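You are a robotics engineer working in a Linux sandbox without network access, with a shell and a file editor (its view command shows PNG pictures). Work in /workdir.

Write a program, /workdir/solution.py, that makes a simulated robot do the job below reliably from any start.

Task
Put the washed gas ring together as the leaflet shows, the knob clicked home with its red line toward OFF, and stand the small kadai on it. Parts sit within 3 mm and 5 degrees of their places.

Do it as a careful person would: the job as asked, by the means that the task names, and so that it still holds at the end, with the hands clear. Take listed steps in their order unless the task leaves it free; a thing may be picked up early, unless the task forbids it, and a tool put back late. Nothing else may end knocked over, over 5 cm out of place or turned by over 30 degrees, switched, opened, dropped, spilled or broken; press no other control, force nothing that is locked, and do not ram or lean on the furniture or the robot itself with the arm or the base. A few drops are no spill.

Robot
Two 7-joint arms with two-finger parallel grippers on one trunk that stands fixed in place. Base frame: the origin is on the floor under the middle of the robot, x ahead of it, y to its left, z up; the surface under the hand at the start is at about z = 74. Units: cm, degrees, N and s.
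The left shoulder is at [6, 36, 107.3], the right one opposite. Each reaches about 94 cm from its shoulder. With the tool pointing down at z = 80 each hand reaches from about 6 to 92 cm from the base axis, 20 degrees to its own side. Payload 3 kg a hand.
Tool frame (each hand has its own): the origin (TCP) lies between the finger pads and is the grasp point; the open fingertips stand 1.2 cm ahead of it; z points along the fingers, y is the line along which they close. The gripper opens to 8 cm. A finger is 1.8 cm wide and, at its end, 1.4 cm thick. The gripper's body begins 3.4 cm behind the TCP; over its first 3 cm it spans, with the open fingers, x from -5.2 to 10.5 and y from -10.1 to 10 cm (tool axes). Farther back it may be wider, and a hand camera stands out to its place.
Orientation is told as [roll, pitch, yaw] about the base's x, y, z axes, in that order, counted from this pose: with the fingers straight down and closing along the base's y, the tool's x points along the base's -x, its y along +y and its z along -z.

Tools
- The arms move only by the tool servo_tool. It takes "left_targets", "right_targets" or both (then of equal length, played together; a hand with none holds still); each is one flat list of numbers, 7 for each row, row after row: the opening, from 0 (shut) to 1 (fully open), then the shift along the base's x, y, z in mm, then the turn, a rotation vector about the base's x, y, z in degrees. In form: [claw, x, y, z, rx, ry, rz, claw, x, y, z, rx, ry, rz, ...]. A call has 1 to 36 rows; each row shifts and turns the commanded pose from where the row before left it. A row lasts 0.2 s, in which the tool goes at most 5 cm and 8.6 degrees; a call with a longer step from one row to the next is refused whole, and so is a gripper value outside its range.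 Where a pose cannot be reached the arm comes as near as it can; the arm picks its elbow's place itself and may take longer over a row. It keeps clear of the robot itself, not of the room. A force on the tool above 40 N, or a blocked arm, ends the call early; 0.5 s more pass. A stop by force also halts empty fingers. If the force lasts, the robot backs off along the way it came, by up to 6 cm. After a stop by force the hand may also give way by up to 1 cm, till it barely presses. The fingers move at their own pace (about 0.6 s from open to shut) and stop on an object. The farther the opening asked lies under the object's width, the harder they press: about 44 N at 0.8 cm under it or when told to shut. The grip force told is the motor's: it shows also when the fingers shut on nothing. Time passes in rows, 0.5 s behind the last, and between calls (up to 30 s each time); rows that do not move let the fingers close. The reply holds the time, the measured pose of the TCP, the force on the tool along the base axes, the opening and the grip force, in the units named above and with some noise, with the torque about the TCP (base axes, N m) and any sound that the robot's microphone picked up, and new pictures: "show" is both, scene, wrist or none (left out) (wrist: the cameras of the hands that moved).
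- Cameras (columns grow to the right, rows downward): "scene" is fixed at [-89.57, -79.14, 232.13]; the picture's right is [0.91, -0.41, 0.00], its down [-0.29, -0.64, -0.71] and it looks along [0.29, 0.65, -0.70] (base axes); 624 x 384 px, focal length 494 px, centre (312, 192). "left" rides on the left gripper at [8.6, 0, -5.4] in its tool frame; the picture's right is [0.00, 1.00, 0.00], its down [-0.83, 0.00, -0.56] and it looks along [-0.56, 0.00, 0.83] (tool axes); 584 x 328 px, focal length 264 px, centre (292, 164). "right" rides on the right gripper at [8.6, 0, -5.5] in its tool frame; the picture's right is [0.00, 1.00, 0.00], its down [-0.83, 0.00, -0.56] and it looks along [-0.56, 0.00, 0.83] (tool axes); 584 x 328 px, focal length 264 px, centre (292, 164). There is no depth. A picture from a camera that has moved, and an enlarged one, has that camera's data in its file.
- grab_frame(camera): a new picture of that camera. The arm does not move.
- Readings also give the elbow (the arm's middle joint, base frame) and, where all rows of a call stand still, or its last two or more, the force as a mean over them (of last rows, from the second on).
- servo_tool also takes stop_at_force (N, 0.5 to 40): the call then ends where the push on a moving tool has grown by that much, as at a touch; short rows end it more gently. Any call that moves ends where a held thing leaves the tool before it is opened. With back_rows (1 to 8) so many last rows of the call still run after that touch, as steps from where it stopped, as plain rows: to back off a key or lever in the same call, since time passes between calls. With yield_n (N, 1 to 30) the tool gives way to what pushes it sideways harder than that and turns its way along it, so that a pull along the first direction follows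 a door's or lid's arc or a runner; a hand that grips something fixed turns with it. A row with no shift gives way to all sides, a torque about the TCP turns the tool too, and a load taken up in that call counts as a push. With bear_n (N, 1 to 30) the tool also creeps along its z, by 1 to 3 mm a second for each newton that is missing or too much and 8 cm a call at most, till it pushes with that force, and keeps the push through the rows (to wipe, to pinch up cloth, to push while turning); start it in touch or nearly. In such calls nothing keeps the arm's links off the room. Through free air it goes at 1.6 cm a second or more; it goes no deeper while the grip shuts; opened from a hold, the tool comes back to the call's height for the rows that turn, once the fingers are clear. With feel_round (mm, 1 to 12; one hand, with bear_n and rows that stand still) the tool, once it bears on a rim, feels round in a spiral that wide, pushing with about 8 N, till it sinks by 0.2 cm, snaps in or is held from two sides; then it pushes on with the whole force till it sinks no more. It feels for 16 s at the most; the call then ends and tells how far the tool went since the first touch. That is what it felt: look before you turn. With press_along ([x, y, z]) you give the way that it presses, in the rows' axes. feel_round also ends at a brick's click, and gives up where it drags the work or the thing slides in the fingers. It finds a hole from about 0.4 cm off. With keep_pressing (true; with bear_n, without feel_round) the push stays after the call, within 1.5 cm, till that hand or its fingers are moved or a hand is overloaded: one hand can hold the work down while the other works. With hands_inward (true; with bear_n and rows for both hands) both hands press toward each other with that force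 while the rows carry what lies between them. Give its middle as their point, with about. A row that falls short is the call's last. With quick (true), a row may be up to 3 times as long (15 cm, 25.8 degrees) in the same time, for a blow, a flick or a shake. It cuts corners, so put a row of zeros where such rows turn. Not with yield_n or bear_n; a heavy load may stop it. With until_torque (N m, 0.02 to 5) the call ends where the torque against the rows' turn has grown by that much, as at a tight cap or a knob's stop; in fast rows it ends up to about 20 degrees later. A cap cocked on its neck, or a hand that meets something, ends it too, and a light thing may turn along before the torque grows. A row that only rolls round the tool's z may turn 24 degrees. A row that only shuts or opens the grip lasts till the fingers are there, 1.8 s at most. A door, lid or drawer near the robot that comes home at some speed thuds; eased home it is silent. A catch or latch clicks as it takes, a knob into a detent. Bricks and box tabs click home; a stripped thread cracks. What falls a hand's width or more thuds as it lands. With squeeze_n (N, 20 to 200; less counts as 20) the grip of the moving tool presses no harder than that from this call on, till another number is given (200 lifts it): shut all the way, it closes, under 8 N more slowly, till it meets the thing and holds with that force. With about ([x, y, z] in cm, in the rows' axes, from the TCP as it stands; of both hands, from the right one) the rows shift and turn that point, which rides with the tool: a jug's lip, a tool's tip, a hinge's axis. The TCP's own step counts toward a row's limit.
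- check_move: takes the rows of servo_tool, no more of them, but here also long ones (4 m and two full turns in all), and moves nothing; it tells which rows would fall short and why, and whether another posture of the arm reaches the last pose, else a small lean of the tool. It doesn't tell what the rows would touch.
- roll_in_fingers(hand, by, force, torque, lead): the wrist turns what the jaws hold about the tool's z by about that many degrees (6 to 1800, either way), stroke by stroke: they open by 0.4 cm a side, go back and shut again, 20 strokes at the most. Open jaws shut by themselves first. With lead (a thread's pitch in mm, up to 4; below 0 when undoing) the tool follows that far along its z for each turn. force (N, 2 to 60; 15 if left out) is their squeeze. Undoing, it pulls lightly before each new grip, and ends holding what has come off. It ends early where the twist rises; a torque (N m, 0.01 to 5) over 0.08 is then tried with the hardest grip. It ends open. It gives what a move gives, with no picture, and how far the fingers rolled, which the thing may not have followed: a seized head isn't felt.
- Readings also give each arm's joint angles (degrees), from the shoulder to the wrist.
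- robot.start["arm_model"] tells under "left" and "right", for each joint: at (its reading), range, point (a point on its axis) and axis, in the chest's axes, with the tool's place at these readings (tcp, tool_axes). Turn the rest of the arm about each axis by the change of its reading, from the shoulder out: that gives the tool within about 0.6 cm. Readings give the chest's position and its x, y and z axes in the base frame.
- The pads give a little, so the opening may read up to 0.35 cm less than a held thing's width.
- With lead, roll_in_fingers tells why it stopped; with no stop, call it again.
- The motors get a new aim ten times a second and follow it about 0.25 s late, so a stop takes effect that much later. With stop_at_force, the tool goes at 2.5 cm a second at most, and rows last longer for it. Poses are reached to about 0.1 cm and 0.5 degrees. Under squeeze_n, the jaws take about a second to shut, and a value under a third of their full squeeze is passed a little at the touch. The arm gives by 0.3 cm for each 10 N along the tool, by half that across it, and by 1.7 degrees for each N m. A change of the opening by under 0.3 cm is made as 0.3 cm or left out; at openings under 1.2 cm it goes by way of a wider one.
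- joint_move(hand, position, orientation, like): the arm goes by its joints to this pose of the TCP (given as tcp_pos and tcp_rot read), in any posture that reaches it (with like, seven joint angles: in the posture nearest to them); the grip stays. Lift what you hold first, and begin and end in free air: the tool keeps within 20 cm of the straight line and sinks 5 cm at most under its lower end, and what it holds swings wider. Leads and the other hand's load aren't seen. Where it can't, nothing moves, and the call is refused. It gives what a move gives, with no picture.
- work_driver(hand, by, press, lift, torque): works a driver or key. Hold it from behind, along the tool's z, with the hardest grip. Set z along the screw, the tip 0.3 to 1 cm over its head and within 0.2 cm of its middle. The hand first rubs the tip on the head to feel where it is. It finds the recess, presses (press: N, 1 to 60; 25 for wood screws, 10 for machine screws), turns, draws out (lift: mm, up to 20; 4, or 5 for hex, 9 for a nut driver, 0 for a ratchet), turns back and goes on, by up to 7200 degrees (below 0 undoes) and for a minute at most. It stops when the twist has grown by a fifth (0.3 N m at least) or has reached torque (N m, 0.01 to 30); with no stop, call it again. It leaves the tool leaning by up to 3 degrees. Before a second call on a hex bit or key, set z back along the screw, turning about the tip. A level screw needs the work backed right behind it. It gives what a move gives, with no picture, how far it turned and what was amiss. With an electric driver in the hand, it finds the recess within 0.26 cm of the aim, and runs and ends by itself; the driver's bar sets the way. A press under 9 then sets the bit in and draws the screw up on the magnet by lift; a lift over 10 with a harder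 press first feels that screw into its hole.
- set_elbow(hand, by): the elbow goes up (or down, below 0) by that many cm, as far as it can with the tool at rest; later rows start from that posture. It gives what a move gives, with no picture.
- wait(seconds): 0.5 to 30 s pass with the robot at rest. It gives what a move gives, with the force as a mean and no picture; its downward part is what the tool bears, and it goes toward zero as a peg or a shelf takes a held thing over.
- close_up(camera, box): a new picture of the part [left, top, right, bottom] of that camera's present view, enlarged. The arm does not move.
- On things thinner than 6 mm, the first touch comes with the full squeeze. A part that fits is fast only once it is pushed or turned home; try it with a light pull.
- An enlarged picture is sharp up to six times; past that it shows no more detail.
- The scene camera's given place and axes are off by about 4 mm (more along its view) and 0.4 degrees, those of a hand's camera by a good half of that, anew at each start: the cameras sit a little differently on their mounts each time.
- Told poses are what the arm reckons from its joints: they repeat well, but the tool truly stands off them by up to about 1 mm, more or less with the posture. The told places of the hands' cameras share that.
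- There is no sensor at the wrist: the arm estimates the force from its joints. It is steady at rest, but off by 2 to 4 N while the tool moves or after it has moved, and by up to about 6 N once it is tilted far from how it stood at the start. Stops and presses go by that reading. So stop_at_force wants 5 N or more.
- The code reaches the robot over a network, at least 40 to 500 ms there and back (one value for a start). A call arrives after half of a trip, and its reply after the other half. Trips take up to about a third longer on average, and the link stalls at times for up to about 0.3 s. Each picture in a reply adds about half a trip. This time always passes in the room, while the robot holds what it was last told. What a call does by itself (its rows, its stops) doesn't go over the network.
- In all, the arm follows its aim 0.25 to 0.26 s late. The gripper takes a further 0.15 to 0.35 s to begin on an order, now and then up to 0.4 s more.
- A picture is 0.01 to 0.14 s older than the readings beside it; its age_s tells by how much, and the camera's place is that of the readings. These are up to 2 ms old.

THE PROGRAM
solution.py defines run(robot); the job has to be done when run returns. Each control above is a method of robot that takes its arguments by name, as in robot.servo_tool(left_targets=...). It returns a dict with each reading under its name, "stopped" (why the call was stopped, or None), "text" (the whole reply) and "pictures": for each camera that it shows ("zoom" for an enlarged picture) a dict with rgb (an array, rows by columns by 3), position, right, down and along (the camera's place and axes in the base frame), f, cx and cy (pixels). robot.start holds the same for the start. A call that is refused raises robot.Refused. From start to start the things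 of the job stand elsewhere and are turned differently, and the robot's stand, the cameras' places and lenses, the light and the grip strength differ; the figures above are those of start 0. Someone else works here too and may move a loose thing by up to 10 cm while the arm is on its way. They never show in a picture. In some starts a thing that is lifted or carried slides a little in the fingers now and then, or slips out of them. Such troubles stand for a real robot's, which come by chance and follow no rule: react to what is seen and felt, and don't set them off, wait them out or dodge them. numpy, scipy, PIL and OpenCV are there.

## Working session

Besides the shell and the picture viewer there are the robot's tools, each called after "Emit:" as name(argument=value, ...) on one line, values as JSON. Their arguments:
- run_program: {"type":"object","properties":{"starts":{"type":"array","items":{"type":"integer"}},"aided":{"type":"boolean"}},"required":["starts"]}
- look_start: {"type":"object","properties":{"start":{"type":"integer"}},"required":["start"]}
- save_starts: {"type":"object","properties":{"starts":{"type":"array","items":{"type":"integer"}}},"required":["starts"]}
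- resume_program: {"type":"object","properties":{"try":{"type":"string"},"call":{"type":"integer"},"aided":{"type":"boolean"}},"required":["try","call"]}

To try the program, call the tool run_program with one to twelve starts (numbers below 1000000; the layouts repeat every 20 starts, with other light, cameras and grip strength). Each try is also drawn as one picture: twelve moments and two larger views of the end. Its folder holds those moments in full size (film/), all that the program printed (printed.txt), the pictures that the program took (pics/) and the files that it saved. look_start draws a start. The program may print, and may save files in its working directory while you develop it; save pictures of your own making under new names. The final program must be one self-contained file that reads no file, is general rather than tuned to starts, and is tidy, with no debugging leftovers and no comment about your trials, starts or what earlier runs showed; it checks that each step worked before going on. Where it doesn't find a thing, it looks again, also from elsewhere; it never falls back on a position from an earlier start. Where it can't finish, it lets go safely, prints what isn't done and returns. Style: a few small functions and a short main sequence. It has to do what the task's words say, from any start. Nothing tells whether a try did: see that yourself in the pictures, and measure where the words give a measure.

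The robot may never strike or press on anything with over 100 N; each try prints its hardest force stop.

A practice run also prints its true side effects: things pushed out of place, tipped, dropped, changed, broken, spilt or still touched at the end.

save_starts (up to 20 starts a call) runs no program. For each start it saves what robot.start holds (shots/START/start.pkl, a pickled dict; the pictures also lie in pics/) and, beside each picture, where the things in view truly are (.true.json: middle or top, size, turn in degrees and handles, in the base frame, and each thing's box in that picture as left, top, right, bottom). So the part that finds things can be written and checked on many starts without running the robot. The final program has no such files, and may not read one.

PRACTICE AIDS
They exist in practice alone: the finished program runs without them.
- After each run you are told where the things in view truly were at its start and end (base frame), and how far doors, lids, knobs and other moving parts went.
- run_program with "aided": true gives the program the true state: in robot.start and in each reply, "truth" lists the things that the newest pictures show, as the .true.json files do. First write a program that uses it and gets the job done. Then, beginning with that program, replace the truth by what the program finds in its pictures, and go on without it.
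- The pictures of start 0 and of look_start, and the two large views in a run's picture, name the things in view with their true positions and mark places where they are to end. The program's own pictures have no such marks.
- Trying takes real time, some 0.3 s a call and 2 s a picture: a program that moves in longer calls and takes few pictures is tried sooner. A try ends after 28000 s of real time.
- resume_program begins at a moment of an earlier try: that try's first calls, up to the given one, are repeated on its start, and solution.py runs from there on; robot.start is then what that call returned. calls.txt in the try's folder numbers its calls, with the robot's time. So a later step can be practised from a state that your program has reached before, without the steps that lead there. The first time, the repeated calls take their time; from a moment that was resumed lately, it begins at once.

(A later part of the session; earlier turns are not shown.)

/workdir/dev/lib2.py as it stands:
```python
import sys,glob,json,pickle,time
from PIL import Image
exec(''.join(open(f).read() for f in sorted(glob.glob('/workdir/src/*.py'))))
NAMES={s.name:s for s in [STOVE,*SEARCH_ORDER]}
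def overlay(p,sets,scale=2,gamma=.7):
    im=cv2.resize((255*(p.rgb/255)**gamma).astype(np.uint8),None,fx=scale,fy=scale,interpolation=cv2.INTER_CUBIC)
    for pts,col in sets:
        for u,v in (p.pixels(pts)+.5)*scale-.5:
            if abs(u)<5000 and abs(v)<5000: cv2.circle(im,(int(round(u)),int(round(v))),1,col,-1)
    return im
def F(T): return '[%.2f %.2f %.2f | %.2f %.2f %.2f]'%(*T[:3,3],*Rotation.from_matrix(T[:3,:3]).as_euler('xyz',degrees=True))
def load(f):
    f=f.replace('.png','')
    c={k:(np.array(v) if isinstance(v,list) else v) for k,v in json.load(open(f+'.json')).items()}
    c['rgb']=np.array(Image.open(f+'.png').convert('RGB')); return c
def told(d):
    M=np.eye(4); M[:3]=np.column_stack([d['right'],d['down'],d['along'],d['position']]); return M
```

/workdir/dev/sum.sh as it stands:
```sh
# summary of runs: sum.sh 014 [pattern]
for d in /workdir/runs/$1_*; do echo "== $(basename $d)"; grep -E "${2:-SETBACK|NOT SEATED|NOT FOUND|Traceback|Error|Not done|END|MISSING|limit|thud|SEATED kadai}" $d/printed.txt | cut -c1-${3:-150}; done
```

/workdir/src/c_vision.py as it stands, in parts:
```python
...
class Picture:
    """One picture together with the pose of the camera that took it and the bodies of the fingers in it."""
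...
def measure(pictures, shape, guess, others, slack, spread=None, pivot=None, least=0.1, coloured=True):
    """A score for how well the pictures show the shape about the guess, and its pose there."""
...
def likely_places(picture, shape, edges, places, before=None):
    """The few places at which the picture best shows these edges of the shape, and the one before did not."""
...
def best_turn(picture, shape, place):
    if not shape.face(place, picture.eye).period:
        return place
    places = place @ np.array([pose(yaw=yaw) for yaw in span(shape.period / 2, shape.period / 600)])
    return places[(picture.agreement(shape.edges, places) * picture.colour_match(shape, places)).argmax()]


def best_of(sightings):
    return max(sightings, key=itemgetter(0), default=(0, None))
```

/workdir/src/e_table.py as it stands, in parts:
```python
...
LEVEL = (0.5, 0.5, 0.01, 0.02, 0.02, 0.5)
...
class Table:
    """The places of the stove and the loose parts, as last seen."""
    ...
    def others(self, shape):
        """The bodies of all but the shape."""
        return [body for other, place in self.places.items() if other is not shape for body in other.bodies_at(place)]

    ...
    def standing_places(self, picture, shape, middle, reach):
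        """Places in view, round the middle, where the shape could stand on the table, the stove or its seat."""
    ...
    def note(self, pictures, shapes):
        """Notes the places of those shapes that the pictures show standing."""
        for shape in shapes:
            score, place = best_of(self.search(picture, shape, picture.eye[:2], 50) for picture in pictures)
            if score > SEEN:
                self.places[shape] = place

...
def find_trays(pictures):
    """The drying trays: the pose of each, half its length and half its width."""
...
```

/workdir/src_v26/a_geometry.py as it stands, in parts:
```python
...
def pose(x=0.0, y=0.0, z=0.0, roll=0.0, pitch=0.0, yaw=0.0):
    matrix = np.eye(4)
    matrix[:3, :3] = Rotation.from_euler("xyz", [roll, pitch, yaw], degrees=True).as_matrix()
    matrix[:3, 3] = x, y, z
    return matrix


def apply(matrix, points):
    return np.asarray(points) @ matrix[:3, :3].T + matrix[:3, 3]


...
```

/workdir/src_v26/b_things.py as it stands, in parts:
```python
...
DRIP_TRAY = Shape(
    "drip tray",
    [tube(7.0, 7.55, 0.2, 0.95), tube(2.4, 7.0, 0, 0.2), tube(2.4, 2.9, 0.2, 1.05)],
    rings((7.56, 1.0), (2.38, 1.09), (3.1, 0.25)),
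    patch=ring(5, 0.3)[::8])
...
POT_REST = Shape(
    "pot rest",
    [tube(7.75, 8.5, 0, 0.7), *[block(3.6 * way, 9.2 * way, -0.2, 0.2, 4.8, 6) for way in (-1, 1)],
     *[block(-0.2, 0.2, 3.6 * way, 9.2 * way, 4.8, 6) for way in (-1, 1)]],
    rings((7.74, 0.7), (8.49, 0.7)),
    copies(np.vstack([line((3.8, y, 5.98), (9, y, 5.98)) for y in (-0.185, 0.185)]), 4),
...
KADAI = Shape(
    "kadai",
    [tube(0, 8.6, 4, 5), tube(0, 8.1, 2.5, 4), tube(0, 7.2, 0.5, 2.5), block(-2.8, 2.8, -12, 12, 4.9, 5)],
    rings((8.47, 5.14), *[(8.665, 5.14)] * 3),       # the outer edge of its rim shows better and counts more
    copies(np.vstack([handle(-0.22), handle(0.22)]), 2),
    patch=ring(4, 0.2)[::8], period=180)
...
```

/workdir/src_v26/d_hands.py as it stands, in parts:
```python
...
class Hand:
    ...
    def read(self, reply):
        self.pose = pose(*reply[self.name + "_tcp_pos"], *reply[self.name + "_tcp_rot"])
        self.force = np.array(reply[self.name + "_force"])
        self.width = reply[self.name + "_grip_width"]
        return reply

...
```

Emit:
run_program(starts=[22,24,26,47,48,49,50,51], aided=true)

```text
start 22: the program ran to its end; ended at 959 s after 484 calls; force stops 0; side effects: none; picture: runs/028_start22/film.png
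truly, at the start (base frame, cm): single gas ring middle [66.6, 18.1, 78.2], turned -80.0 degrees; round drip tray middle [54.3, 56.8, 75.0], turned -90.0 degrees; grey burner base middle [56.5, -3.2, 75.5], turned -90.0 degrees; brass flame ring middle [48.6, -10.6, 75.0], turned 6.0 degrees; black burner top middle [56.5, -15.2, 75.1], turned -90.0 degrees; four prong pot rest middle [71.1, 47.9, 77.4], turned -90.0 degrees; small aluminium kadai middle [70.0, -12.0, 77.5], turned -90.0 degrees; black gas ring knob middle [62.4, -28.8, 75.2], turned -171.0 degrees; blue drying tray middle [63.5, 51.6, 74.6], turned -90.0 degrees; teal drying tray middle [62.0, -12.0, 74.6], turned -90.0 degrees; gas ring leaflet middle [93.0, 18.0, 87.3], turned -90.0 degrees; yellow napkin middle [81.1, -40.9, 74.6], its own corners [[73.7, -40.8, 74.1], [63.4, -50.4, 74.2], [82.1, -34.7, 74.2], [100.5, -34.3, 74.9]], 54% lying open
truly, at the end (base frame, cm): single gas ring middle [66.6, 18.1, 78.2], turned -80.0 degrees; round drip tray middle [69.5, 18.6, 80.6], turned -73.0 degrees; four prong pot rest middle [69.4, 18.6, 83.0], turned -80.0 degrees; small aluminium kadai middle [69.5, 18.7, 89.1], turned -79.0 degrees; black gas ring knob middle [58.3, 8.9, 81.5], turned -79.0 degrees
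is 0.29 [69.37 18.58 89.18 | 0.2 -0.2 10.3]  err [-0.03 -0.02  0.08] yaw 0.3 truetilt 0
 946.8 #479    open 2.8 w 2.78 F [-0.9 -1.5  0.9]
 950.9 #483    see l o089 kadai score 0.63 vis 0.79 [69.40 18.70 86.02 | 0.0 0.0 10.7]  err [-0.1  -0.    0.02] yaw -0.3 truetilt 0
 950.9 #483 SEATED kadai [0.06 0.10 0.03 | 0.0 0.0 0.4] TRUE [0.17 0.08 0.  ] yaw 1 tilt 0
 958.4 #484 END cpu 143

start 24: the program ran to its end; ended at 819 s after 478 calls; force stops 0; side effects: none; picture: runs/028_start24/film.png
truly, at the start (base frame, cm): single gas ring middle [46.1, 12.5, 78.2], turned -82.0 degrees; grey burner base middle [42.1, -12.9, 75.5], turned 88.0 degrees; brass flame ring middle [34.4, -8.6, 75.0], turned -83.0 degrees; black burner top middle [41.5, -20.2, 75.1], turned -90.0 degrees; four prong pot rest middle [55.1, 39.2, 77.4], turned -92.0 degrees; small aluminium kadai middle [55.0, -17.0, 77.5], turned -90.0 degrees; black gas ring knob middle [33.1, -34.5, 75.2], turned 98.0 degrees; gas ring leaflet middle [78.3, 11.8, 87.3], turned -89.0 degrees; teal drying tray middle [47.0, -17.0, 74.6], turned -90.0 degrees; yellow napkin middle [66.1, -46.0, 74.6], its own corners [[58.6, -45.8, 74.1], [48.4, -55.4, 74.2], [67.1, -39.8, 74.2], [85.5, -39.3, 74.9]], 54% lying open; blue drying tray middle [47.7, 43.2, 74.6], turned -92.0 degrees
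truly, at the end (base frame, cm): single gas ring middle [46.1, 12.5, 78.2], turned -82.0 degrees; round drip tray middle [48.8, 13.0, 80.6], turned -85.0 degrees; grey burner base middle [48.9, 13.0, 82.3], turned 72.0 degrees; brass flame ring middle [49.0, 13.0, 83.5], turned -23.0 degrees; black burner top middle [49.0, 13.1, 84.2], turned -78.0 degrees; four prong pot rest middle [48.9, 13.0, 83.0], turned -82.0 degrees; small aluminium kadai middle [48.9, 12.8, 89.1], turned -84.0 degrees; blue drying tray middle [47.7, 43.2, 74.6], turned -92.0 degrees
 14.9 -54.2] w 0.28
 805.2 #472    feel off [-0.02  0.13  0.07] F [-0.7  1.3  0.5]
 806.6 #473    open 2.8 w 2.8 F [-1.2  1.3 -0.6]
 810.8 #477    see r o089 kadai score 0.47 vis 0.80 [48.80 12.84 85.96 | 0.0 0.0 6.5]  err [-0.1   0.04 -0.04] yaw 0.5 truetilt 0
 810.8 #477 SEATED kadai [-0.09 -0.04 -0.03 | 0.0 0.0 -1.1] TRUE [ 0.02 -0.1   0.  ] yaw -2 tilt 0
 818.9 #478 END cpu 124

start 26: the program ran to its end; ended at 1209 s after 566 calls; force stops 0; side effects: gr crown was dropped, not set down; gr cap was dropped, not set down; picture: runs/028_start26/film.png
truly, at the start (base frame, cm): single gas ring middle [44.9, 12.6, 78.2], turned -96.0 degrees; round drip tray middle [38.1, 48.4, 75.0], turned -93.0 degrees; grey burner base middle [41.5, -8.2, 75.5], turned -90.0 degrees; brass flame ring middle [34.5, -14.2, 75.0], turned -90.0 degrees; black burner top middle [41.5, -20.2, 75.1], turned -90.0 degrees; four prong pot rest middle [54.4, 38.8, 77.4], turned -93.0 degrees; small aluminium kadai middle [55.0, -17.0, 77.5], turned -90.0 degrees; black gas ring knob middle [37.3, -33.1, 75.2], turned -66.0 degrees; teal drying tray middle [47.0, -17.0, 74.6], turned -90.0 degrees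; gas ring leaflet middle [78.0, 14.4, 87.3], turned -91.0 degrees; yellow napkin middle [66.1, -46.0, 74.6], its own corners [[58.6, -45.8, 74.1], [48.4, -55.4, 74.2], [67.1, -39.8, 74.2], [85.5, -39.3, 74.9]], 54% lying open; blue drying tray middle [47.0, 42.7, 74.6], turned -93.0 degrees
truly, at the end (base frame, cm): single gas ring middle [44.9, 12.6, 78.2], turned -96.0 degrees; round drip tray middle [47.6, 12.2, 80.6], turned -101.0 degrees; grey burner base middle [47.6, 12.2, 82.3], turned -106.0 degrees; brass flame ring middle [47.7, 12.3, 83.5], turned -169.0 degrees; black burner top middle [47.6, 12.3, 84.2], turned -96.0 degrees; four prong pot rest middle [47.3, 12.2, 83.0], turned -100.0 degrees; small aluminium kadai middle [55.0, -17.0, 77.5], turned -90.0 degrees; black gas ring knob middle [33.6, -14.8, 75.9], turned 171.0 degrees; teal drying tray middle [47.0, -17.0, 74.6], turned -90.0 degrees; gas ring leaflet middle [78.0, 14.4, 87.3], turned -91.0 degrees; blue drying tray middle [47.0, 42.7, 74.6], turned -93.0 degrees
e: out of reach [39.98, 2.31, 88.83]
the right hand did not arrive: out of reach
1206.6 #564 SETBACK the right hand did not arrive: out of reach [39.98, 2.31, 88.83]
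the right hand did not arrive: out of reach
Not done: knob, kadai
1209.1 #566 SETBACK the right hand did not arrive: out of reach [39.98, 2.31, 88.82]
the right hand did not arrive: out of reach
1209.1 #566 END cpu 166

start 47: the program ran to its end; ended at 995 s after 463 calls; force stops 0; side effects: none; picture: runs/028_start47/film.png
truly, at the start (base frame, cm): single gas ring middle [66.5, 8.0, 78.2], turned -101.0 degrees; round drip tray middle [54.3, 47.4, 75.0], turned -90.0 degrees; grey burner base middle [56.5, -13.2, 75.5], turned -90.0 degrees; brass flame ring middle [49.5, -19.2, 75.0], turned -90.0 degrees; black burner top middle [56.5, -25.2, 75.1], turned -90.0 degrees; four prong pot rest middle [71.0, 38.6, 77.4], turned -90.0 degrees; small aluminium kadai middle [70.0, -22.0, 77.5], turned -90.0 degrees; black gas ring knob middle [60.4, -38.8, 75.2], turned 173.0 degrees; teal drying tray middle [62.0, -22.0, 74.6], turned -90.0 degrees
truly, at the end (base frame, cm): single gas ring middle [66.5, 8.0, 78.2], turned -101.0 degrees; round drip tray middle [69.2, 7.4, 80.6], turned -99.0 degrees; grey burner base middle [69.3, 7.5, 82.3], turned -57.0 degrees; brass flame ring middle [69.3, 7.4, 83.5], turned -121.0 degrees; black burner top middle [63.3, -12.2, 75.1], turned 65.0 degrees; four prong pot rest middle [71.0, 38.6, 77.4], turned -90.0 degrees; small aluminium kadai middle [69.7, -24.5, 77.5], turned -95.0 degrees; black gas ring knob middle [60.4, -38.8, 75.2], turned 173.0 degrees
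1 1.36] yaw 0.0 truetilt 180
 979.9 #457    feel off [-0.02  0.05  0.16] F [0.6 2.3 1.9]
 982.1 #458    open 0 w 4.66 F [-2.   0.8  4.8]
 982.1 #458 SETBACK the fingers did not close on the burner top [64.5, -11.97, 76.57]
the fingers did not close on the burner top
Not done: burner top, pot rest, knob, kadai
 984.0 #459    open 7.2 w 7.16 F [-1.1 -0.6  1.1]
 995.2 #463 END cpu 237

start 48: the program ran to its end; ended at 1062 s after 521 calls; force stops 0; side effects: none; picture: runs/028_start48/film.png
truly, at the start (base frame, cm): single gas ring middle [50.8, 14.0, 78.2], turned -83.0 degrees; round drip tray middle [35.9, 49.4, 75.0], turned -88.0 degrees; grey burner base middle [41.9, -7.2, 75.5], turned -87.0 degrees; brass flame ring middle [34.5, -12.2, 75.0], turned -97.0 degrees; black burner top middle [42.5, -19.2, 75.1], turned -87.0 degrees; four prong pot rest middle [53.1, 41.3, 77.4], turned -88.0 degrees; small aluminium kadai middle [55.8, -15.4, 77.5], turned -87.0 degrees; black gas ring knob middle [32.2, -34.3, 75.2], turned -89.0 degrees; gas ring leaflet middle [78.0, 13.0, 87.3], turned -90.0 degrees; teal drying tray middle [47.8, -15.8, 74.6], turned -87.0 degrees; yellow napkin middle [66.1, -45.9, 74.6], its own corners [[58.7, -45.8, 74.1], [48.4, -55.4, 74.2], [67.1, -39.7, 74.2], [85.5, -39.3, 74.9]], 54% lying open
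truly, at the end (base frame, cm): single gas ring middle [50.8, 14.0, 78.2], turned -83.0 degrees; round drip tray middle [53.5, 14.3, 80.6], turned -80.0 degrees; grey burner base middle [53.5, 14.3, 82.3], turned -11.0 degrees; brass flame ring middle [53.4, 14.3, 83.5], turned -94.0 degrees; black burner top middle [53.4, 14.2, 84.2], turned -103.0 degrees; four prong pot rest middle [53.5, 14.3, 83.0], turned -83.0 degrees; small aluminium kadai middle [53.6, 14.1, 89.1], turned -84.0 degrees; black gas ring knob middle [41.9, 5.4, 81.5], turned -84.0 degrees; blue drying tray middle [45.3, 44.6, 74.6], turned -88.0 degrees
0.08] yaw 0.7 truetilt 0
1042.5 #513    feel off [0.15 0.01 0.04] F [-0.8 -0.9 -4.9]
1048.4 #516    open 2.8 w 2.78 F [-0.9  0.  -2.2]
1053.0 #520    see r o096 kadai score 0.60 vis 0.83 [53.52 14.24 86.04 | 0.0 0.0 7.0]  err [-0.08  0.14  0.04] yaw 1.0 truetilt 0
1053.0 #520 SEATED kadai [0.03 -0.10 0.06 | 0.0 0.0 0.3] TRUE [ 0.   -0.25  0.  ] yaw -1 tilt 0
1061.8 #521 END cpu 129

start 49: the program ran to its end; ended at 936 s after 500 calls; force stops 0; side effects: none; picture: runs/028_start49/film.png
truly, at the start (base frame, cm): single gas ring middle [57.3, 18.4, 78.2], turned -176.0 degrees; round drip tray middle [42.9, 58.6, 75.0], turned -97.0 degrees; grey burner base middle [46.5, -3.2, 75.5], turned -90.0 degrees; brass flame ring middle [38.5, -7.9, 75.0], turned -170.0 degrees; black burner top middle [46.5, -15.2, 75.1], turned -90.0 degrees; four prong pot rest middle [58.5, 47.9, 77.4], turned -97.0 degrees; small aluminium kadai middle [60.0, -12.0, 77.5], turned -90.0 degrees; black gas ring knob middle [37.0, -20.6, 75.6], turned -50.0 degrees; teal drying tray middle [52.0, -12.0, 74.6], turned -90.0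 degrees; gas ring leaflet middle [81.2, 9.3, 87.3], turned -90.0 degrees; yellow napkin middle [71.1, -40.9, 74.6], its own corners [[63.7, -40.8, 74.1], [53.4, -50.4, 74.2], [72.1, -34.7, 74.2], [90.5, -34.3, 74.9]], 54% lying open
truly, at the end (base frame, cm): single gas ring middle [57.3, 18.4, 78.2], turned -176.0 degrees; round drip tray middle [57.5, 15.6, 80.6], turned -94.0 degrees; four prong pot rest middle [57.4, 15.7, 83.0], turned -86.0 degrees; small aluminium kadai middle [57.5, 15.6, 89.1], turned 4.0 degrees; black gas ring knob middle [49.2, 27.7, 81.5], turned -176.0 degrees; blue drying tray middle [51.4, 52.4, 74.6], turned -97.0 degrees
.38 15.66 89.25 | -0.0 -0.2 94.2]  err [-0.02  0.06  0.15] yaw 0.2 truetilt 0
 924.2 #495    open 2.8 w 2.78 F [-0.6 -2.   1.3]
 928.4 #499    see l o093 kadai score 0.61 vis 0.80 [57.49 15.61 86.04 | -0.0 -0.0 92.7]  err [-0.01  0.01  0.04] yaw -1.3 truetilt 0
 928.4 #499 SEATED kadai [-0.07 -0.03 0.05 | -0.0 -0.0 -1.1] TRUE [ 0.02 -0.01  0.  ] yaw 0 tilt 0
 935.7 #500 END cpu 151

start 50: the program ran to its end; ended at 705 s after 426 calls; force stops 0; side effects: none; picture: runs/028_start50/film.png
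truly, at the start (base frame, cm): single gas ring middle [54.0, 22.9, 78.2], turned -84.0 degrees; round drip tray middle [46.7, 60.5, 75.0], turned -93.0 degrees; grey burner base middle [51.9, 2.9, 75.5], turned -90.0 degrees; brass flame ring middle [44.9, -3.1, 75.0], turned -90.0 degrees; black burner top middle [51.9, -9.1, 75.1], turned -90.0 degrees; four prong pot rest middle [63.0, 50.9, 77.4], turned -93.0 degrees; small aluminium kadai middle [65.4, -5.9, 77.5], turned -90.0 degrees; black gas ring knob middle [43.7, -16.5, 75.6], turned -4.0 degrees; teal drying tray middle [57.4, -5.9, 74.6], turned -90.0 degrees; blue drying tray middle [55.6, 54.9, 74.6], turned -93.0 degrees
truly, at the end (base frame, cm): single gas ring middle [54.0, 22.9, 78.2], turned -84.0 degrees; round drip tray middle [56.6, 23.2, 80.6], turned -86.0 degrees; four prong pot rest middle [56.7, 23.2, 83.0], turned -84.0 degrees; small aluminium kadai middle [56.8, 23.2, 89.1], turned -83.0 degrees; black gas ring knob middle [45.0, 14.4, 81.5], turned -84.0 degrees; blue drying tray middle [55.6, 54.9, 74.6], turned -93.0 degrees
0.25 [56.78 23.22 89.16 | -0.1 0.1 5.9]  err [-0.02  0.02  0.06] yaw -1.1 truetilt 0
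 695.3 #421    open 2.8 w 2.79 F [-0.5 -0.1  1.1]
 699.1 #425    see l o081 kadai score 0.57 vis 0.80 [56.73 23.28 86.03 | 0.0 0.0 6.3]  err [-0.07  0.08  0.03] yaw -0.7 truetilt 0
 699.1 #425 SEATED kadai [-0.01 0.04 0.04 | 0.0 0.0 0.5] TRUE [ 0.03 -0.    0.  ] yaw 1 tilt 0
 704.9 #426 END cpu 101

start 51: the program ran to its end; ended at 906 s after 448 calls; force stops 0; side effects: none; picture: runs/028_start51/film.png
truly, at the start (base frame, cm): single gas ring middle [45.5, 13.2, 78.2], turned 101.0 degrees; round drip tray middle [38.0, 49.9, 75.0], turned -93.0 degrees; grey burner base middle [42.5, -9.0, 75.5], turned -95.0 degrees; brass flame ring middle [35.0, -14.4, 75.0], turned -95.0 degrees; black burner top middle [41.5, -21.0, 75.1], turned -95.0 degrees; four prong pot rest middle [54.4, 40.3, 77.4], turned -93.0 degrees; small aluminium kadai middle [55.2, -18.9, 77.5], turned -95.0 degrees; black gas ring knob middle [34.6, -28.3, 75.6], turned 110.0 degrees; gas ring leaflet middle [78.0, 13.0, 87.3], turned -90.0 degrees; teal drying tray middle [47.2, -18.2, 74.6], turned -95.0 degrees; blue drying tray middle [47.0, 44.3, 74.6], turned -93.0 degrees; yellow napkin middle [66.1, -45.9, 74.6], its own corners [[58.7, -45.8, 74.1], [48.4, -55.4, 74.2], [67.1, -39.7, 74.2], [85.5, -39.3, 74.9]], 54% lying open
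truly, at the end (base frame, cm): single gas ring middle [45.5, 13.2, 78.2], turned 101.0 degrees; round drip tray middle [42.8, 12.8, 80.6], turned -84.0 degrees; brass flame ring middle [42.7, 12.9, 83.5], turned -78.0 degrees; four prong pot rest middle [42.7, 12.8, 83.0], turned -79.0 degrees; small aluminium kadai middle [42.8, 12.8, 89.1], turned -80.0 degrees
0.25 [42.83 12.70 89.21 | 0.1 -0.2 10.5]  err [ 0.03 -0.    0.21] yaw -0.5 truetilt 0
 893.8 #443    open 2.8 w 2.78 F [0.1 0.9 2.3]
 898.6 #447    see l o084 kadai score 0.55 vis 0.78 [42.78 12.78 86.09 | 0.0 0.0 10.3]  err [-0.02 -0.02  0.09] yaw 0.3 truetilt 0
 898.6 #447 SEATED kadai [-0.00 0.07 0.10 | 0.0 0.0 -0.1] TRUE [-0.06 -0.13  0.  ] yaw -1 tilt 0
 905.7 #448 END cpu 111
```

```bash
cd /workdir; sed -n 1,50p runs/027_start41/printed.txt | cut -c1-170; ls runs/027_start41/pics | head
```

```text
   6.4 #5 trays [('[45.38 48.38 74.00 | 0.0 0.0 90.0]', 28.2, 34.8), ('[47.55 -12.69 74.00 | 0.0 0.0 1.8]', 35.7, 28.5)]
   6.4 #5 survey stove [62.43 22.15 80.00 | 0.0 -0.0 -177.3] err [-0.12  0.31 -0.  ] yaw 0.7 truetilt 0
   6.4 #5 survey pot rest [52.45 45.04 74.40 | 0.0 0.0 -45.3] err [-0.05  0.14 -0.  ] yaw 0.7 truetilt 0
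   6.4 #5 survey drip tray [35.77 54.05 74.40 | 0.0 0.0 -0.0] err [-0.03  0.15 -0.  ] yaw 0.0 truetilt 0
   6.4 #5 survey kadai [55.26 -5.12 74.40 | -0.0 0.0 2.9] err [-0.64  4.38 -0.  ] yaw 2.9 truetilt 0
   6.4 #5 survey flame ring [34.92 -10.77 74.40 | 0.0 0.0 0.0] err [0.02 0.03 0.  ] yaw 0.0 truetilt 0
   6.4 #5 survey knob [37.28 -25.08 74.40 | 0.0 0.0 160.8] err [ 0.08  0.02 -0.  ] yaw -7.2 truetilt 0
   6.4 #5 survey burner base [40.64 -2.53 74.40 | 0.0 0.0 0.0] err [0.04 0.07 0.  ] yaw 0.0 truetilt 0
   6.4 #5 survey burner top [42.19 -16.46 74.40 | 0.0 -0.0 -0.0] err [ 0.09  0.04 -0.  ] yaw 0.0 truetilt 0
  18.8 #7 grip drip tray left [35.77 54.05 76.10 | 0.0 0.0 -10.0] seat [50.05 17.34 80.00 | -0.0 0.0 2.7] lean 0 z 1.70 clear 1.3
  24.0 #11    see l o001 drip tray score 0.66 vis 0.90 [35.86 53.92 74.35 | 0.0 0.0 0.9]  err [ 0.06  0.02 -0.05] yaw 0.0 truetilt 0
  27.9 #12    feel off [-0.04 -0.12 -0.09] F [-0.2  2.7  2.3]
  27.9 #14    see l o002 drip tray score 0.73 vis 0.81 [35.82 53.91 74.35 | 0.0 0.0 0.1]  err [ 0.02  0.01 -0.05] yaw 0.0 truetilt 0
  34.5 #16    open 0 w 5.47 F [0.5 0.9 1.1]
  36.7 #19    see l o003 drip tray score 0.73 vis 0.61 [35.90 54.01 76.39 | -0.0 -0.1 1.1]  err [-0.    0.01 -0.01] yaw 0.0 truetilt 0
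  44.4 #24    see l o004 drip tray score 0.53 vis 0.60 [44.69 17.95 84.95 | 0.5 0.7 2.7]  err [ 0.09 -0.05  0.05] yaw 0.0 truetilt 0
  44.4 #25    see l o005 stove score 0.59 vis 0.46 [62.29 22.17 80.00 | -0.0 0.0 -176.4]  err [-0.26  0.33 -0.  ] yaw 1.6 truetilt 0
  47.5 #28    see l o006 drip tray score 0.58 vis 0.61 [49.90 17.25 83.17 | -0.2 -1.0 2.5]  err [0.   0.05 0.07] yaw 0.0 truetilt 0
  59.6 #36    see l o007 drip tray score 0.62 vis 0.72 [50.00 17.19 79.88 | 0.0 0.0 3.0]  err [ 0.    0.09 -0.12] yaw 0.0 truetilt 0
  59.6 #36 SEATED drip tray [0.02 0.00 -0.12 | 0.0 0.0 0.0] TRUE [0.12 0.09 0.  ] yaw 0 tilt 0
  59.6 #37 grip burner base left [40.64 -2.53 76.40 | 0.0 0.0 -60.0] seat [49.98 17.18 81.20 | 0.0 -0.0 3.6] lean 0 z 2.00 clear 0.3
  68.5 #41    see l o008 burner base score 0.62 vis 0.80 [40.67 -2.57 74.31 | -0.0 -0.0 2.1]  err [ 0.07  0.03 -0.09] yaw 0.0 truetilt 0
  72.3 #44    see l o009 burner base score 0.62 vis 0.73 [40.67 -2.58 74.32 | -0.0 -0.0 0.7]  err [ 0.07  0.02 -0.08] yaw 0.0 truetilt 0
  76.9 #45    feel off [-0.02 -0.07  0.18] F [-1.9  3.3  8.1]
  78.9 #46    open 0 w 5.15 F [0.4 3.3 5.2]
  81.1 #49    see l o010 burner base score 0.60 vis 0.63 [40.75 -2.74 76.08 | 0.4 0.6 2.3]  err [ 0.05 -0.04 -0.02] yaw 0.0 truetilt 1
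  81.1 #49    held [0.19 -0.01 -2.19 | 0.6 0.4 59.9] was [-0.00 0.00 -2.00 | 0.0 0.0 60.0] w 5.15
  87.8 #54    see l o011 burner base score 0.62 vis 0.63 [49.90 17.29 89.25 | 0.2 0.1 3.2]  err [-0.    0.09 -0.05] yaw 0.0 truetilt 0
  87.8 #55    see l o012 stove score 0.64 vis 0.72 [62.50 21.98 79.99 | -0.0 0.0 -177.5]  err [-0.05  0.14 -0.01] yaw 0.5 truetilt 0
  90.9 #58    see l o013 burner base score 0.58 vis 0.63 [50.09 17.17 84.38 | -0.2 -0.3 3.7]  err [ 0.09 -0.03 -0.12] yaw 0.0 truetilt 0
  99.0 #62    open 6.8 w 6.76 F [-0.5  0.6  2.4]
 102.8 #66    see l o014 burner base score 0.61 vis 0.80 [50.13 17.23 81.10 | 0.0 0.0 4.6]  err [ 0.03  0.03 -0.1 ] yaw 0.0 truetilt 0
 102.8 #66 SEATED burner base [0.03 -0.00 -0.09 | 0.0 0.0 -0.0] TRUE [ 0.01 -0.01  0.  ] yaw 0 tilt 0
 102.8 #67 grip flame ring left [34.92 -10.77 75.90 | -0.0 0.0 -30.0] seat [50.10 17.23 82.79 | 0.0 -0.0 2.5] lean 0 z 1.50 clear 1.1
 111.6 #71    see l o015 flame ring score 0.72 vis 0.78 [34.61 -11.21 74.33 | -0.0 0.0 -1.5]  err [ 0.11 -0.01 -0.07] yaw 0.0 truetilt 0
 111.6 #72 grip flame ring left [34.61 -11.21 75.83 | -0.0 0.0 -21.5] seat [50.10 17.23 82.79 | 0.0 -0.0 2.5] lean 0 z 1.50 clear 1.0
 117.0 #75    see l o016 flame ring score 0.72 vis 0.78 [34.61 -11.21 74.33 | 0.0 0.0 -3.3]  err [ 0.11 -0.01 -0.07] yaw 0.0 truetilt 0
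 120.7 #78    see l o017 flame ring score 0.74 vis 0.79 [34.57 -11.22 74.31 | 0.0 0.0 -3.1]  err [ 0.07 -0.02 -0.09] yaw 0.0 truetilt 0
 127.5 #80    open 0 w 5.73 F [-1.8  0.6  1.7]
 129.7 #83    see l o018 flame ring score 0.73 vis 0.71 [34.59 -11.23 76.37 | -0.0 -0.2 -3.2]  err [ 0.09 -0.03 -0.03] yaw 0.0 truetilt 0
 137.3 #88    see l o019 flame ring score 0.64 vis 0.71 [50.11 17.23 90.84 | 0.4 -0.1 2.5]  err [ 0.01  0.03 -0.06] yaw 0.0 truetilt 0
 137.3 #89    see l o020 stove score 0.52 vis 0.83 [62.54 21.95 79.98 | -0.0 0.0 -177.7]  err [-0.01  0.11 -0.02] yaw 0.3 truetilt 0
 140.6 #92    see l o021 flame ring score 0.66 vis 0.71 [50.08 17.27 85.96 | -0.1 -0.1 2.4]  err [-0.02 -0.03 -0.04] yaw 0.0 truetilt 0
 149.0 #96    open 7.1 w 7.13 F [-0.7  1.3  2.1]
 152.7 #100    see l o022 flame ring score 0.65 vis 0.79 [50.17 17.23 82.75 | 0.0 0.0 4.2]  err [ 0.07  0.03 -0.05] yaw 0.0 truetilt 0
 152.7 #100 SEATED flame ring [0.05 -0.02 -0.02 | 0.0 0.0 -0.0] TRUE [ 0.01 -0.01  0.  ] yaw 0 tilt 0
 162.5 #103 grip burner top right [42.19 -16.46 76.10 | 0.0 -0.0 40.0] seat [50.13 17.25 83.48 | 0.0 -0.0 2.3] lean 0 z 1.70 clear 2.0
 168.7 #107    see r o023 burner top score 0.62 vis 0.70 [41.92 -16.84 74.22 | 0.9 2.5 -2.8]  err [ 0.12  0.06 -0.18] yaw 0.0 truetilt 0
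 168.7 #108 grip burner top right [41.99 -16.87 75.92 | 2.3 1.4 37.2] seat [50.13 17.25 83.48 | 0.0 -0.0 2.3] lean 0 z 1.70 clear 2.0
 174.1 #111    see r o024 burner top score 0.59 vis 0.70 [41.94 -16.84 74.18 | 1.6 2.4 -2.8]  err [ 0.14  0.06 -0.22] yaw 0.0 truetilt 0
000_left.json
000_left.png
000_right.json
000_right.png
000_scene.json
000_scene.png
005_left.json
005_left.png
006_right.json
006_right.png
```

```bash
cd /workdir; sh dev/sum.sh 028 "SETBACK|NOT SEATED|NOT FOUND|Traceback|Error|Not done|MISSING|limit|thud|HANDED|SET UP" 150 | cut -c1-130
```

```text
== 028_start22
  84.9 #49 SETBACK the part has slipped out of the fingers [56.51, -3.24, 77.98]
 176.0 #87 SETBACK INJECTED DROP burner base [69.47, 18.97, 90.91]
 290.7 #151 SETBACK INJECTED DROP flame ring [69.15, 18.09, 92.3]
 412.4 #215 SETBACK INJECTED DROP burner top [66.86, 11.84, 92.07]
 537.9 #264 HANDED OVER burner top
 563.6 #272 SET UPRIGHT burner top true [56.4, -15.2, 75.1] tilt 0 age 4
 638.3 #317 SETBACK INJECTED DROP pot rest [64.53, 22.55, 93.59]
 780.8 #390    ! servo_tool  thud
 780.8 #390 SETBACK INJECTED DROP knob [60.65, -13.02, 89.99]
== 028_start24
  62.8 #44    NOT FOUND burner base 0.25 o009
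  62.8 #44 SETBACK the burner base has been moved [42.03, -12.88, 79.5]
 144.6 #82    ! servo_tool  thud
 144.6 #82 SETBACK INJECTED DROP burner base [48.06, 6.87, 89.53]
 246.8 #148 SETBACK INJECTED DROP flame ring [43.69, 5.34, 90.32]
 348.6 #196 HANDED OVER flame ring
 370.8 #205 SET UPRIGHT flame ring true [38.7, 48.7, 75.0] tilt 0 age 2
 440.4 #253 SETBACK INJECTED DROP burner top [48.87, 12.31, 93.07]
 547.8 #317 SETBACK INJECTED DROP pot rest [43.75, 17.12, 93.45]
 670.9 #388    ! servo_tool  thud
 670.9 #388 SETBACK INJECTED DROP knob [34.53, -22.48, 90.1]
== 028_start26
  59.5 #31 SETBACK INJECTED DROP drip tray [42.28, 14.25, 86.75]
 179.6 #95 SETBACK INJECTED DROP burner base [47.82, 12.16, 90.91]
 307.5 #161 SETBACK INJECTED DROP flame ring [45.66, 8.08, 91.47]
 432.1 #210 HANDED OVER flame ring
 457.2 #218 SET UPRIGHT flame ring true [34.4, -14.3, 75.0] tilt 0 age 4
 532.7 #264    ! servo_tool  thud
 532.7 #264 SETBACK INJECTED DROP burner top [44.24, -5.85, 90.13]
 734.3 #369    ! servo_tool  thud
 734.3 #369 SETBACK INJECTED DROP knob [34.48, 5.58, 90.12]
 877.2 #427    NOT FOUND knob 0.05 o080
 877.2 #427 SETBACK the knob is not where it was [50.27, 28.16, 84.02]
 996.0 #475    NOT FOUND knob 0.05 o090
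 996.0 #475 SETBACK the knob is not where it was [51.26, 27.86, 83.6]
1185.9 #550 SETBACK the right hand did not arrive: stopped in row 6 (right hand): the arm was blocked (hand on something outside);
1188.9 #552 SETBACK the right hand did not arrive: stopped in row 3 (right hand): the arm was blocked; the commanded pose is now t
1194.0 #555 SETBACK the right hand did not arrive: stopped in row 3 (right hand): the arm was blocked; the commanded pose is now t
1199.1 #558 SETBACK the right hand did not arrive: out of reach [40.09, 2.37, 88.91]
1201.6 #560 SETBACK the right hand did not arrive: out of reach [40.08, 2.3, 88.84]
1204.1 #562 SETBACK the right hand did not arrive: out of reach [39.98, 2.31, 88.83]
1206.6 #564 SETBACK the right hand did not arrive: out of reach [39.98, 2.31, 88.83]
Not done: knob, kadai
1209.1 #566 SETBACK the right hand did not arrive: out of reach [39.98, 2.31, 88.82]
== 028_start47
  82.8 #53 SETBACK INJECTED DROP burner base [67.87, 5.24, 90.44]
 205.4 #119    ! servo_tool  thud
 205.4 #119 SETBACK INJECTED DROP flame ring [68.08, 5.73, 91.99]
 326.8 #182 SETBACK the part has slipped out of the fingers [56.48, -25.07, 78.03]
 402.5 #218 SETBACK INJECTED DROP burner top [67.87, 2.93, 92.57]
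 473.5 #249 SETBACK something is in the way of the hand [64.76, -12.48, 77.12]
 546.7 #280 SETBACK something is in the way of the hand [64.42, -12.21, 76.85]
 625.5 #311 SETBACK something is in the way of the hand [64.25, -12.27, 77.06]
 701.0 #342 SETBACK something is in the way of the hand [64.65, -12.49, 76.91]
 774.2 #373 SETBACK something is in the way of the hand [64.7, -12.58, 77.01]
 834.9 #397    NOT FOUND burner top 0.18 o070
 834.9 #397 SETBACK the burner top is not where it was [64.32, -9.95, 84.2]
 907.0 #428 SETBACK something is in the way of the hand [64.26, -11.21, 77.44]
 982.1 #458 SETBACK the fingers did not close on the burner top [64.5, -11.97, 76.57]
Not done: burner top, pot rest, knob, kadai
== 028_start48
  92.2 #52 SETBACK INJECTED DROP burner base [49.4, 6.78, 89.13]
 213.1 #100 HANDED OVER burner base
 238.2 #109 SET UPRIGHT burner base true [35.9, 49.5, 75.5] tilt 0 age 2
 313.1 #155 SETBACK INJECTED DROP flame ring [46.33, 4.39, 90.25]
 439.5 #221    ! servo_tool  thud
 439.5 #221 SETBACK INJECTED DROP burner top [49.82, 3.38, 91.32]
 557.9 #269 HANDED OVER burner top
 582.9 #278 SET UPRIGHT burner top true [36.0, 49.4, 75.1] tilt 0 age 2
 717.1 #356    ! servo_tool  thud
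 717.1 #356 SETBACK INJECTED DROP knob [35.5, -20.36, 89.95]
 936.2 #471 SETBACK the part has slipped out of the fingers [47.34, -17.39, 82.7]
== 028_start49
  75.0 #47 SETBACK the part has slipped out of the fingers [46.5, -3.14, 78.01]
 160.7 #85 SETBACK INJECTED DROP burner base [57.67, 15.74, 90.95]
 264.0 #132 HANDED OVER burner base
 296.9 #143 SET UPRIGHT burner base true [46.6, -3.2, 75.5] tilt 0 age 6
 363.5 #189 SETBACK INJECTED DROP flame ring [57.42, 15.62, 92.37]
 474.2 #253 SETBACK INJECTED DROP burner top [56.87, 13.65, 92.77]
 590.7 #317 SETBACK INJECTED DROP pot rest [53.65, 38.35, 92.78]
 694.0 #374    NOT FOUND knob 0.02 o070
 694.0 #374 SETBACK the knob has been moved [37.08, -20.56, 79.88]
 783.2 #412 SETBACK INJECTED DROP knob [47.37, 11.82, 90.01]
== 028_start50
  80.6 #57 SETBACK INJECTED DROP burner base [56.8, 23.29, 90.82]
 184.2 #121 SETBACK INJECTED DROP flame ring [56.61, 22.59, 92.04]
 283.1 #185 SETBACK INJECTED DROP burner top [56.72, 22.75, 93.04]
 401.2 #235 HANDED OVER burner top
 425.2 #245 SET UPRIGHT burner top true [47.0, 60.7, 75.1] tilt 0 age 2
 522.3 #320    ! servo_tool  thud
 522.3 #320 SETBACK INJECTED DROP knob [44.6, 7.24, 90.45]
== 028_start51
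  43.5 #22    ! servo_tool stopped in row 4 (left hand): the held thing left the tool; the commanded pose is now the  thud
  43.5 #22 SETBACK the part has slipped out of the fingers [38.05, 49.88, 86.12]
 170.3 #88 SETBACK INJECTED DROP burner base [42.96, 12.74, 90.96]
 285.1 #135 HANDED OVER burner base
 318.3 #145 SET UPRIGHT burner base true [42.4, -9.0, 75.5] tilt 0 age 6
 396.6 #191 SETBACK INJECTED DROP flame ring [42.66, 11.99, 92.17]
 527.6 #256 SETBACK the part has slipped out of the fingers [41.48, -20.99, 87.17]
 722.7 #357    ! servo_tool  thud
 722.7 #357 SETBACK INJECTED DROP knob [42.69, -6.35, 90.27]
```

```bash
cd /workdir; cat > dev/s41.py <<'E'
exec(open('/workdir/dev/lib2.py').read())
d='/workdir/runs/027_start41/pics/'
pics=[]
for f in ('005_left','006_right'):
    c=load(d+f); pics.append(Picture(c,told(c)))
t=Table(); t.trays=find_trays(pics); t.note(pics,[t.stove,POT_REST,DRIP_TRAY])
ims=[]
for p in pics:
    places=t.standing_places(p,KADAI,p.eye[:2],50)
    g=likely_places(p,KADAI,KADAI.circles,places)
    res=[]
    for s,q in g:
        r=measure([p],KADAI,best_turn(p,KADAI,q),t.others(KADAI),LEVEL,least=0.45); print('%.2f'%s,F(q),'%.2f'%r[0],F(r[1])); res.append(r)
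    r=measure([p],KADAI,pose(55.9,-9.5,74.4),t.others(KADAI),LEVEL,least=0.45); print('true',r[0],F(r[1]))
    b=best_of(res)
    ims.append(overlay(p,[(apply(b[1],KADAI.sharp[:,0]),(255,0,255))] if b[1] is not None else [],scale=2))
Image.fromarray(ims[1]).save('/tmp/a.png')
E
python3 dev/s41.py
```

```text
0.28 [55.62 -5.12 74.40 | 0.00 0.00 0.00] 0.53 [55.52 -5.07 74.40 | -0.00 0.00 3.04]
0.25 [39.61 52.23 74.40 | 0.00 0.00 0.00] 0.25 [39.58 52.19 74.40 | -0.00 0.00 55.15]
0.23 [37.86 50.48 74.40 | 0.00 0.00 0.00] 0.26 [37.79 50.37 74.40 | 0.00 0.00 30.34]
0.22 [34.66 52.23 74.40 | 0.00 0.00 0.00] 0.31 [34.63 52.21 74.40 | -0.00 0.00 72.68]
0.20 [56.49 23.41 80.00 | 0.00 0.00 0.00] 0.19 [56.56 23.44 80.00 | -0.00 0.00 63.34]
true 0 [55.90 -9.50 74.40 | 0.00 0.00 0.00]
0.52 [56.05 -9.43 74.40 | 0.00 0.00 0.00] 0.53 [55.97 -9.42 74.40 | 0.00 0.00 0.05]
0.19 [56.34 15.85 80.00 | 0.00 0.00 0.00] 0.18 [56.29 15.86 80.00 | -0.00 -0.00 -48.23]
0.18 [54.01 -8.56 74.40 | 0.00 0.00 0.00] 0.20 [54.36 -8.72 74.40 | 0.00 -0.00 10.75]
0.18 [44.13 -33.84 74.00 | 0.00 0.00 0.00] 0.18 [44.11 -33.79 74.00 | -0.00 0.00 55.55]
0.17 [55.18 -4.20 74.40 | 0.00 0.00 0.00] 0.16 [55.19 -4.20 74.40 | 0.00 0.00 87.08]
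true 0.5262964963912964 [55.96 -9.43 74.40 | 0.00 -0.00 0.44]
```

View /tmp/a.png

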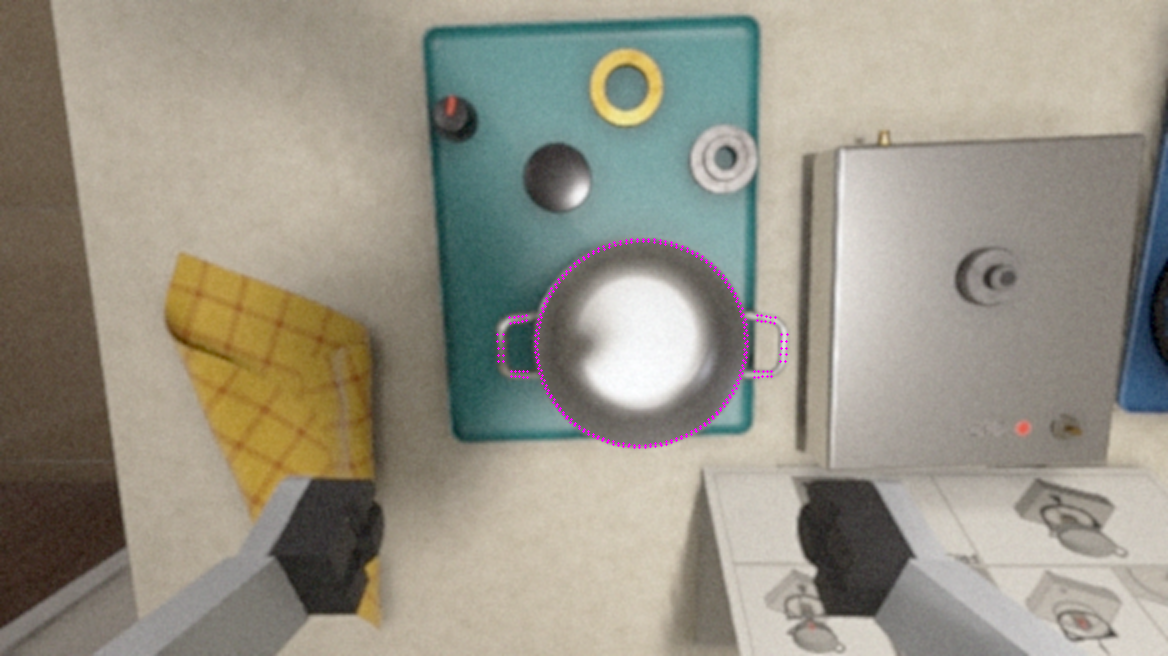

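```bash
cd /workdir; grep -A60 "INJECTED DROP knob" runs/028_start26/printed.txt | grep -v "^the\|^INJ" | cut -c1-190 | head -48
```

```text
 734.3 #369 SETBACK INJECTED DROP knob [34.48, 5.58, 90.12]
 736.0 #370    open 5.25 w 5.25 F [-0.1 -0.9  1.1]
 754.2 #378 spots knob [[54.1, 24.0, 76.3], [40.8, -0.9, 76.3], [42.2, 25.8, 76.3], [49.4, 23.7, 76.3]] true [33.6, -14.8, 75.9] tilt 103 age 0
 784.4 #389 EXAMINE knob ['o068'] score 0.38 (array([55.6, 23.5, 77. ]), 'tilt 64') true [33.6, -14.8, 75.9] tilt 103 age 0
 813.4 #401 EXAMINE knob ['o071'] score 0.45 (array([41.3,  1. , 77.6]), 'tilt 79') true [33.6, -14.8, 75.9] tilt 103 age 0
 842.3 #413 EXAMINE knob ['o074'] score 0.42 (array([44.2, 25.2, 77.5]), 'tilt 121') true [33.6, -14.8, 75.9] tilt 103 age 0
 864.6 #423 EXAMINE knob ['o077'] score 0.45 (array([50.2, 24.3, 76.3]), 'tilt 118') true [33.6, -14.8, 75.9] tilt 103 age 0
 864.6 #424 grip knob left [50.22 24.49 76.91 | 2.5 -27.9 -96.3] seat [50.21 24.12 76.40 | 119.9 19.7 -175.3] lean 90 z 0.08 clear 0.7
 877.2 #427    NOT FOUND knob 0.05 o080
 877.2 #427       search knob 0.24 [42.29 24.24 80.00 | -0.0 0.0 119.4]
 877.2 #427 SETBACK the knob is not where it was [50.27, 28.16, 84.02]
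 879.6 #428    open 6.18 w 6.18 F [ 1.3 -2.1  1.9]
 898.8 #436 spots knob [[54.0, 24.1, 76.3], [40.8, -1.0, 76.3], [49.7, 23.5, 76.3], [42.4, 25.5, 76.3]] true [33.6, -14.8, 75.9] tilt 103 age 0
 928.4 #447 EXAMINE knob ['o081'] score 0.36 (array([54. , 24.7, 78.6]), 'tilt 120') true [33.6, -14.8, 75.9] tilt 103 age 0
 956.7 #459 EXAMINE knob ['o084'] score 0.39 (array([40.5,  0.6, 77.4]), 'tilt 80') true [33.6, -14.8, 75.9] tilt 103 age 0
 984.8 #471 EXAMINE knob ['o087'] score 0.49 (array([51.3, 24. , 75.9]), 'tilt 118') true [33.6, -14.8, 75.9] tilt 103 age 0
 984.8 #472 grip knob left [51.30 24.13 76.55 | 2.4 -27.5 -95.6] seat [51.29 23.77 76.04 | 119.4 19.7 -174.8] lean 90 z 0.08 clear 0.2
 996.0 #475    NOT FOUND knob 0.05 o090
 996.0 #475       search knob 0.00 False
 996.0 #475 SETBACK the knob is not where it was [51.26, 27.86, 83.6]
 998.3 #476    open 6.18 w 6.18 F [ 1.9 -2.   1.8]
1017.7 #484 spots knob [[54.2, 24.1, 76.3], [41.3, -0.9, 76.3], [57.3, 6.9, 75.7], [49.6, 23.5, 76.3]] true [33.6, -14.8, 75.9] tilt 103 age 0
1047.8 #495 EXAMINE knob ['o091'] score 0.45 (array([54.8, 23.5, 76.8]), 'tilt 63') true [33.6, -14.8, 75.9] tilt 103 age 0
1076.3 #507 EXAMINE knob ['o094'] score 0.39 (array([41.7,  0.5, 77.2]), 'tilt 80') true [33.6, -14.8, 75.9] tilt 103 age 0
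1106.5 #519 EXAMINE knob ['o097'] score 0.00 (array([56.8,  8.6, 78.1]), 'tilt 112') true [33.6, -14.8, 75.9] tilt 103 age 0
1128.1 #529 EXAMINE knob ['o099'] score 0.43 (array([51.5, 24. , 76. ]), 'tilt 66') true [33.6, -14.8, 75.9] tilt 103 age 0
1128.1 #530 grip knob left [54.89 24.08 76.55 | -3.6 42.3 83.4] seat [54.86 23.75 76.73 | 62.5 6.2 -8.7] lean 105 z -0.38 clear 1.0
1148.0 #535    see l o102 knob score 0.74 vis 0.37 [54.57 24.08 76.88 | 76.6 27.8 -12.8]  err [20.97 38.88  3.58] yaw -3.8 truetilt 103
1148.0 #536 grip knob left [54.61 24.45 76.80 | 20.1 26.0 88.8] seat [54.86 23.75 76.73 | 62.5 6.2 -8.7] lean 105 z -0.38 clear 0.0
1159.0 #541    see l o103 knob score 0.82 vis 0.11 [55.34 23.41 76.30 | -94.1 -44.4 176.4]  err [21.74 38.21  3.  ] yaw -174.6 truetilt 103
1171.8 #544    check right  (row 3: joint 2 at its end (1 is at the shoulder); short by 3.8 cm and 9.0 degrees; another posture of the ar
1171.8 #545    check left   (row 3: joint 2, 5 at its end (1 is at the shoulder); short by 3.1 cm and 11.0 degrees; another posture of th
1171.8 #546    check right  (row 3: joint 2, 5 at its end (1 is at the shoulder); short by 3.4 cm and 8.0 degrees; another posture of the
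1171.8 #547    check left   (row 3: joint 2, 5 at its end (1 is at the shoulder); short by 2.9 cm and 11.0 degrees; another posture of th
1171.8 #548 grip knob right [55.13 22.51 76.01 | -148.6 37.3 105.2] seat [54.86 23.75 76.73 | 62.5 6.2 -8.7] lean 45 z 0.93 clear 0.3
1185.9 #550    ! servo_tool stopped in row 6 (right hand): the arm was blocked (hand on something outside); the comman None
1185.9 #550 SETBACK the right hand did not arrive: stopped in row 6 (right hand): the arm was blocked (hand on something outside); the commanded pose is now the measured one [48.94, 4.82, 93
1187.5 #551    open 6.22 w 6.22 F [-1.1 -2.   0.5]
1188.9 #552    ! servo_tool stopped in row 3 (right hand): the arm was blocked; the commanded pose is now the measured None
1188.9 #552 SETBACK the right hand did not arrive: stopped in row 3 (right hand): the arm was blocked; the commanded pose is now the measured one [48.75, 4.74, 93.56]
1190.5 #553    open 7.22 w 7.22 F [-1.9 -0.9  2.3]
1194.0 #555    ! servo_tool stopped in row 3 (right hand): the arm was blocked; the commanded pose is now the measured None
1194.0 #555 SETBACK the right hand did not arrive: stopped in row 3 (right hand): the arm was blocked; the commanded pose is now the measured one [45.49, 3.79, 91.71]
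1199.1 #558 SETBACK the right hand did not arrive: out of reach [40.09, 2.37, 88.91]
1201.6 #560 SETBACK the right hand did not arrive: out of reach [40.08, 2.3, 88.84]
1204.1 #562 SETBACK the right hand did not arrive: out of reach [39.98, 2.31, 88.83]
1206.6 #564 SETBACK the right hand did not arrive: out of reach [39.98, 2.31, 88.83]
Not done: knob, kadai
```

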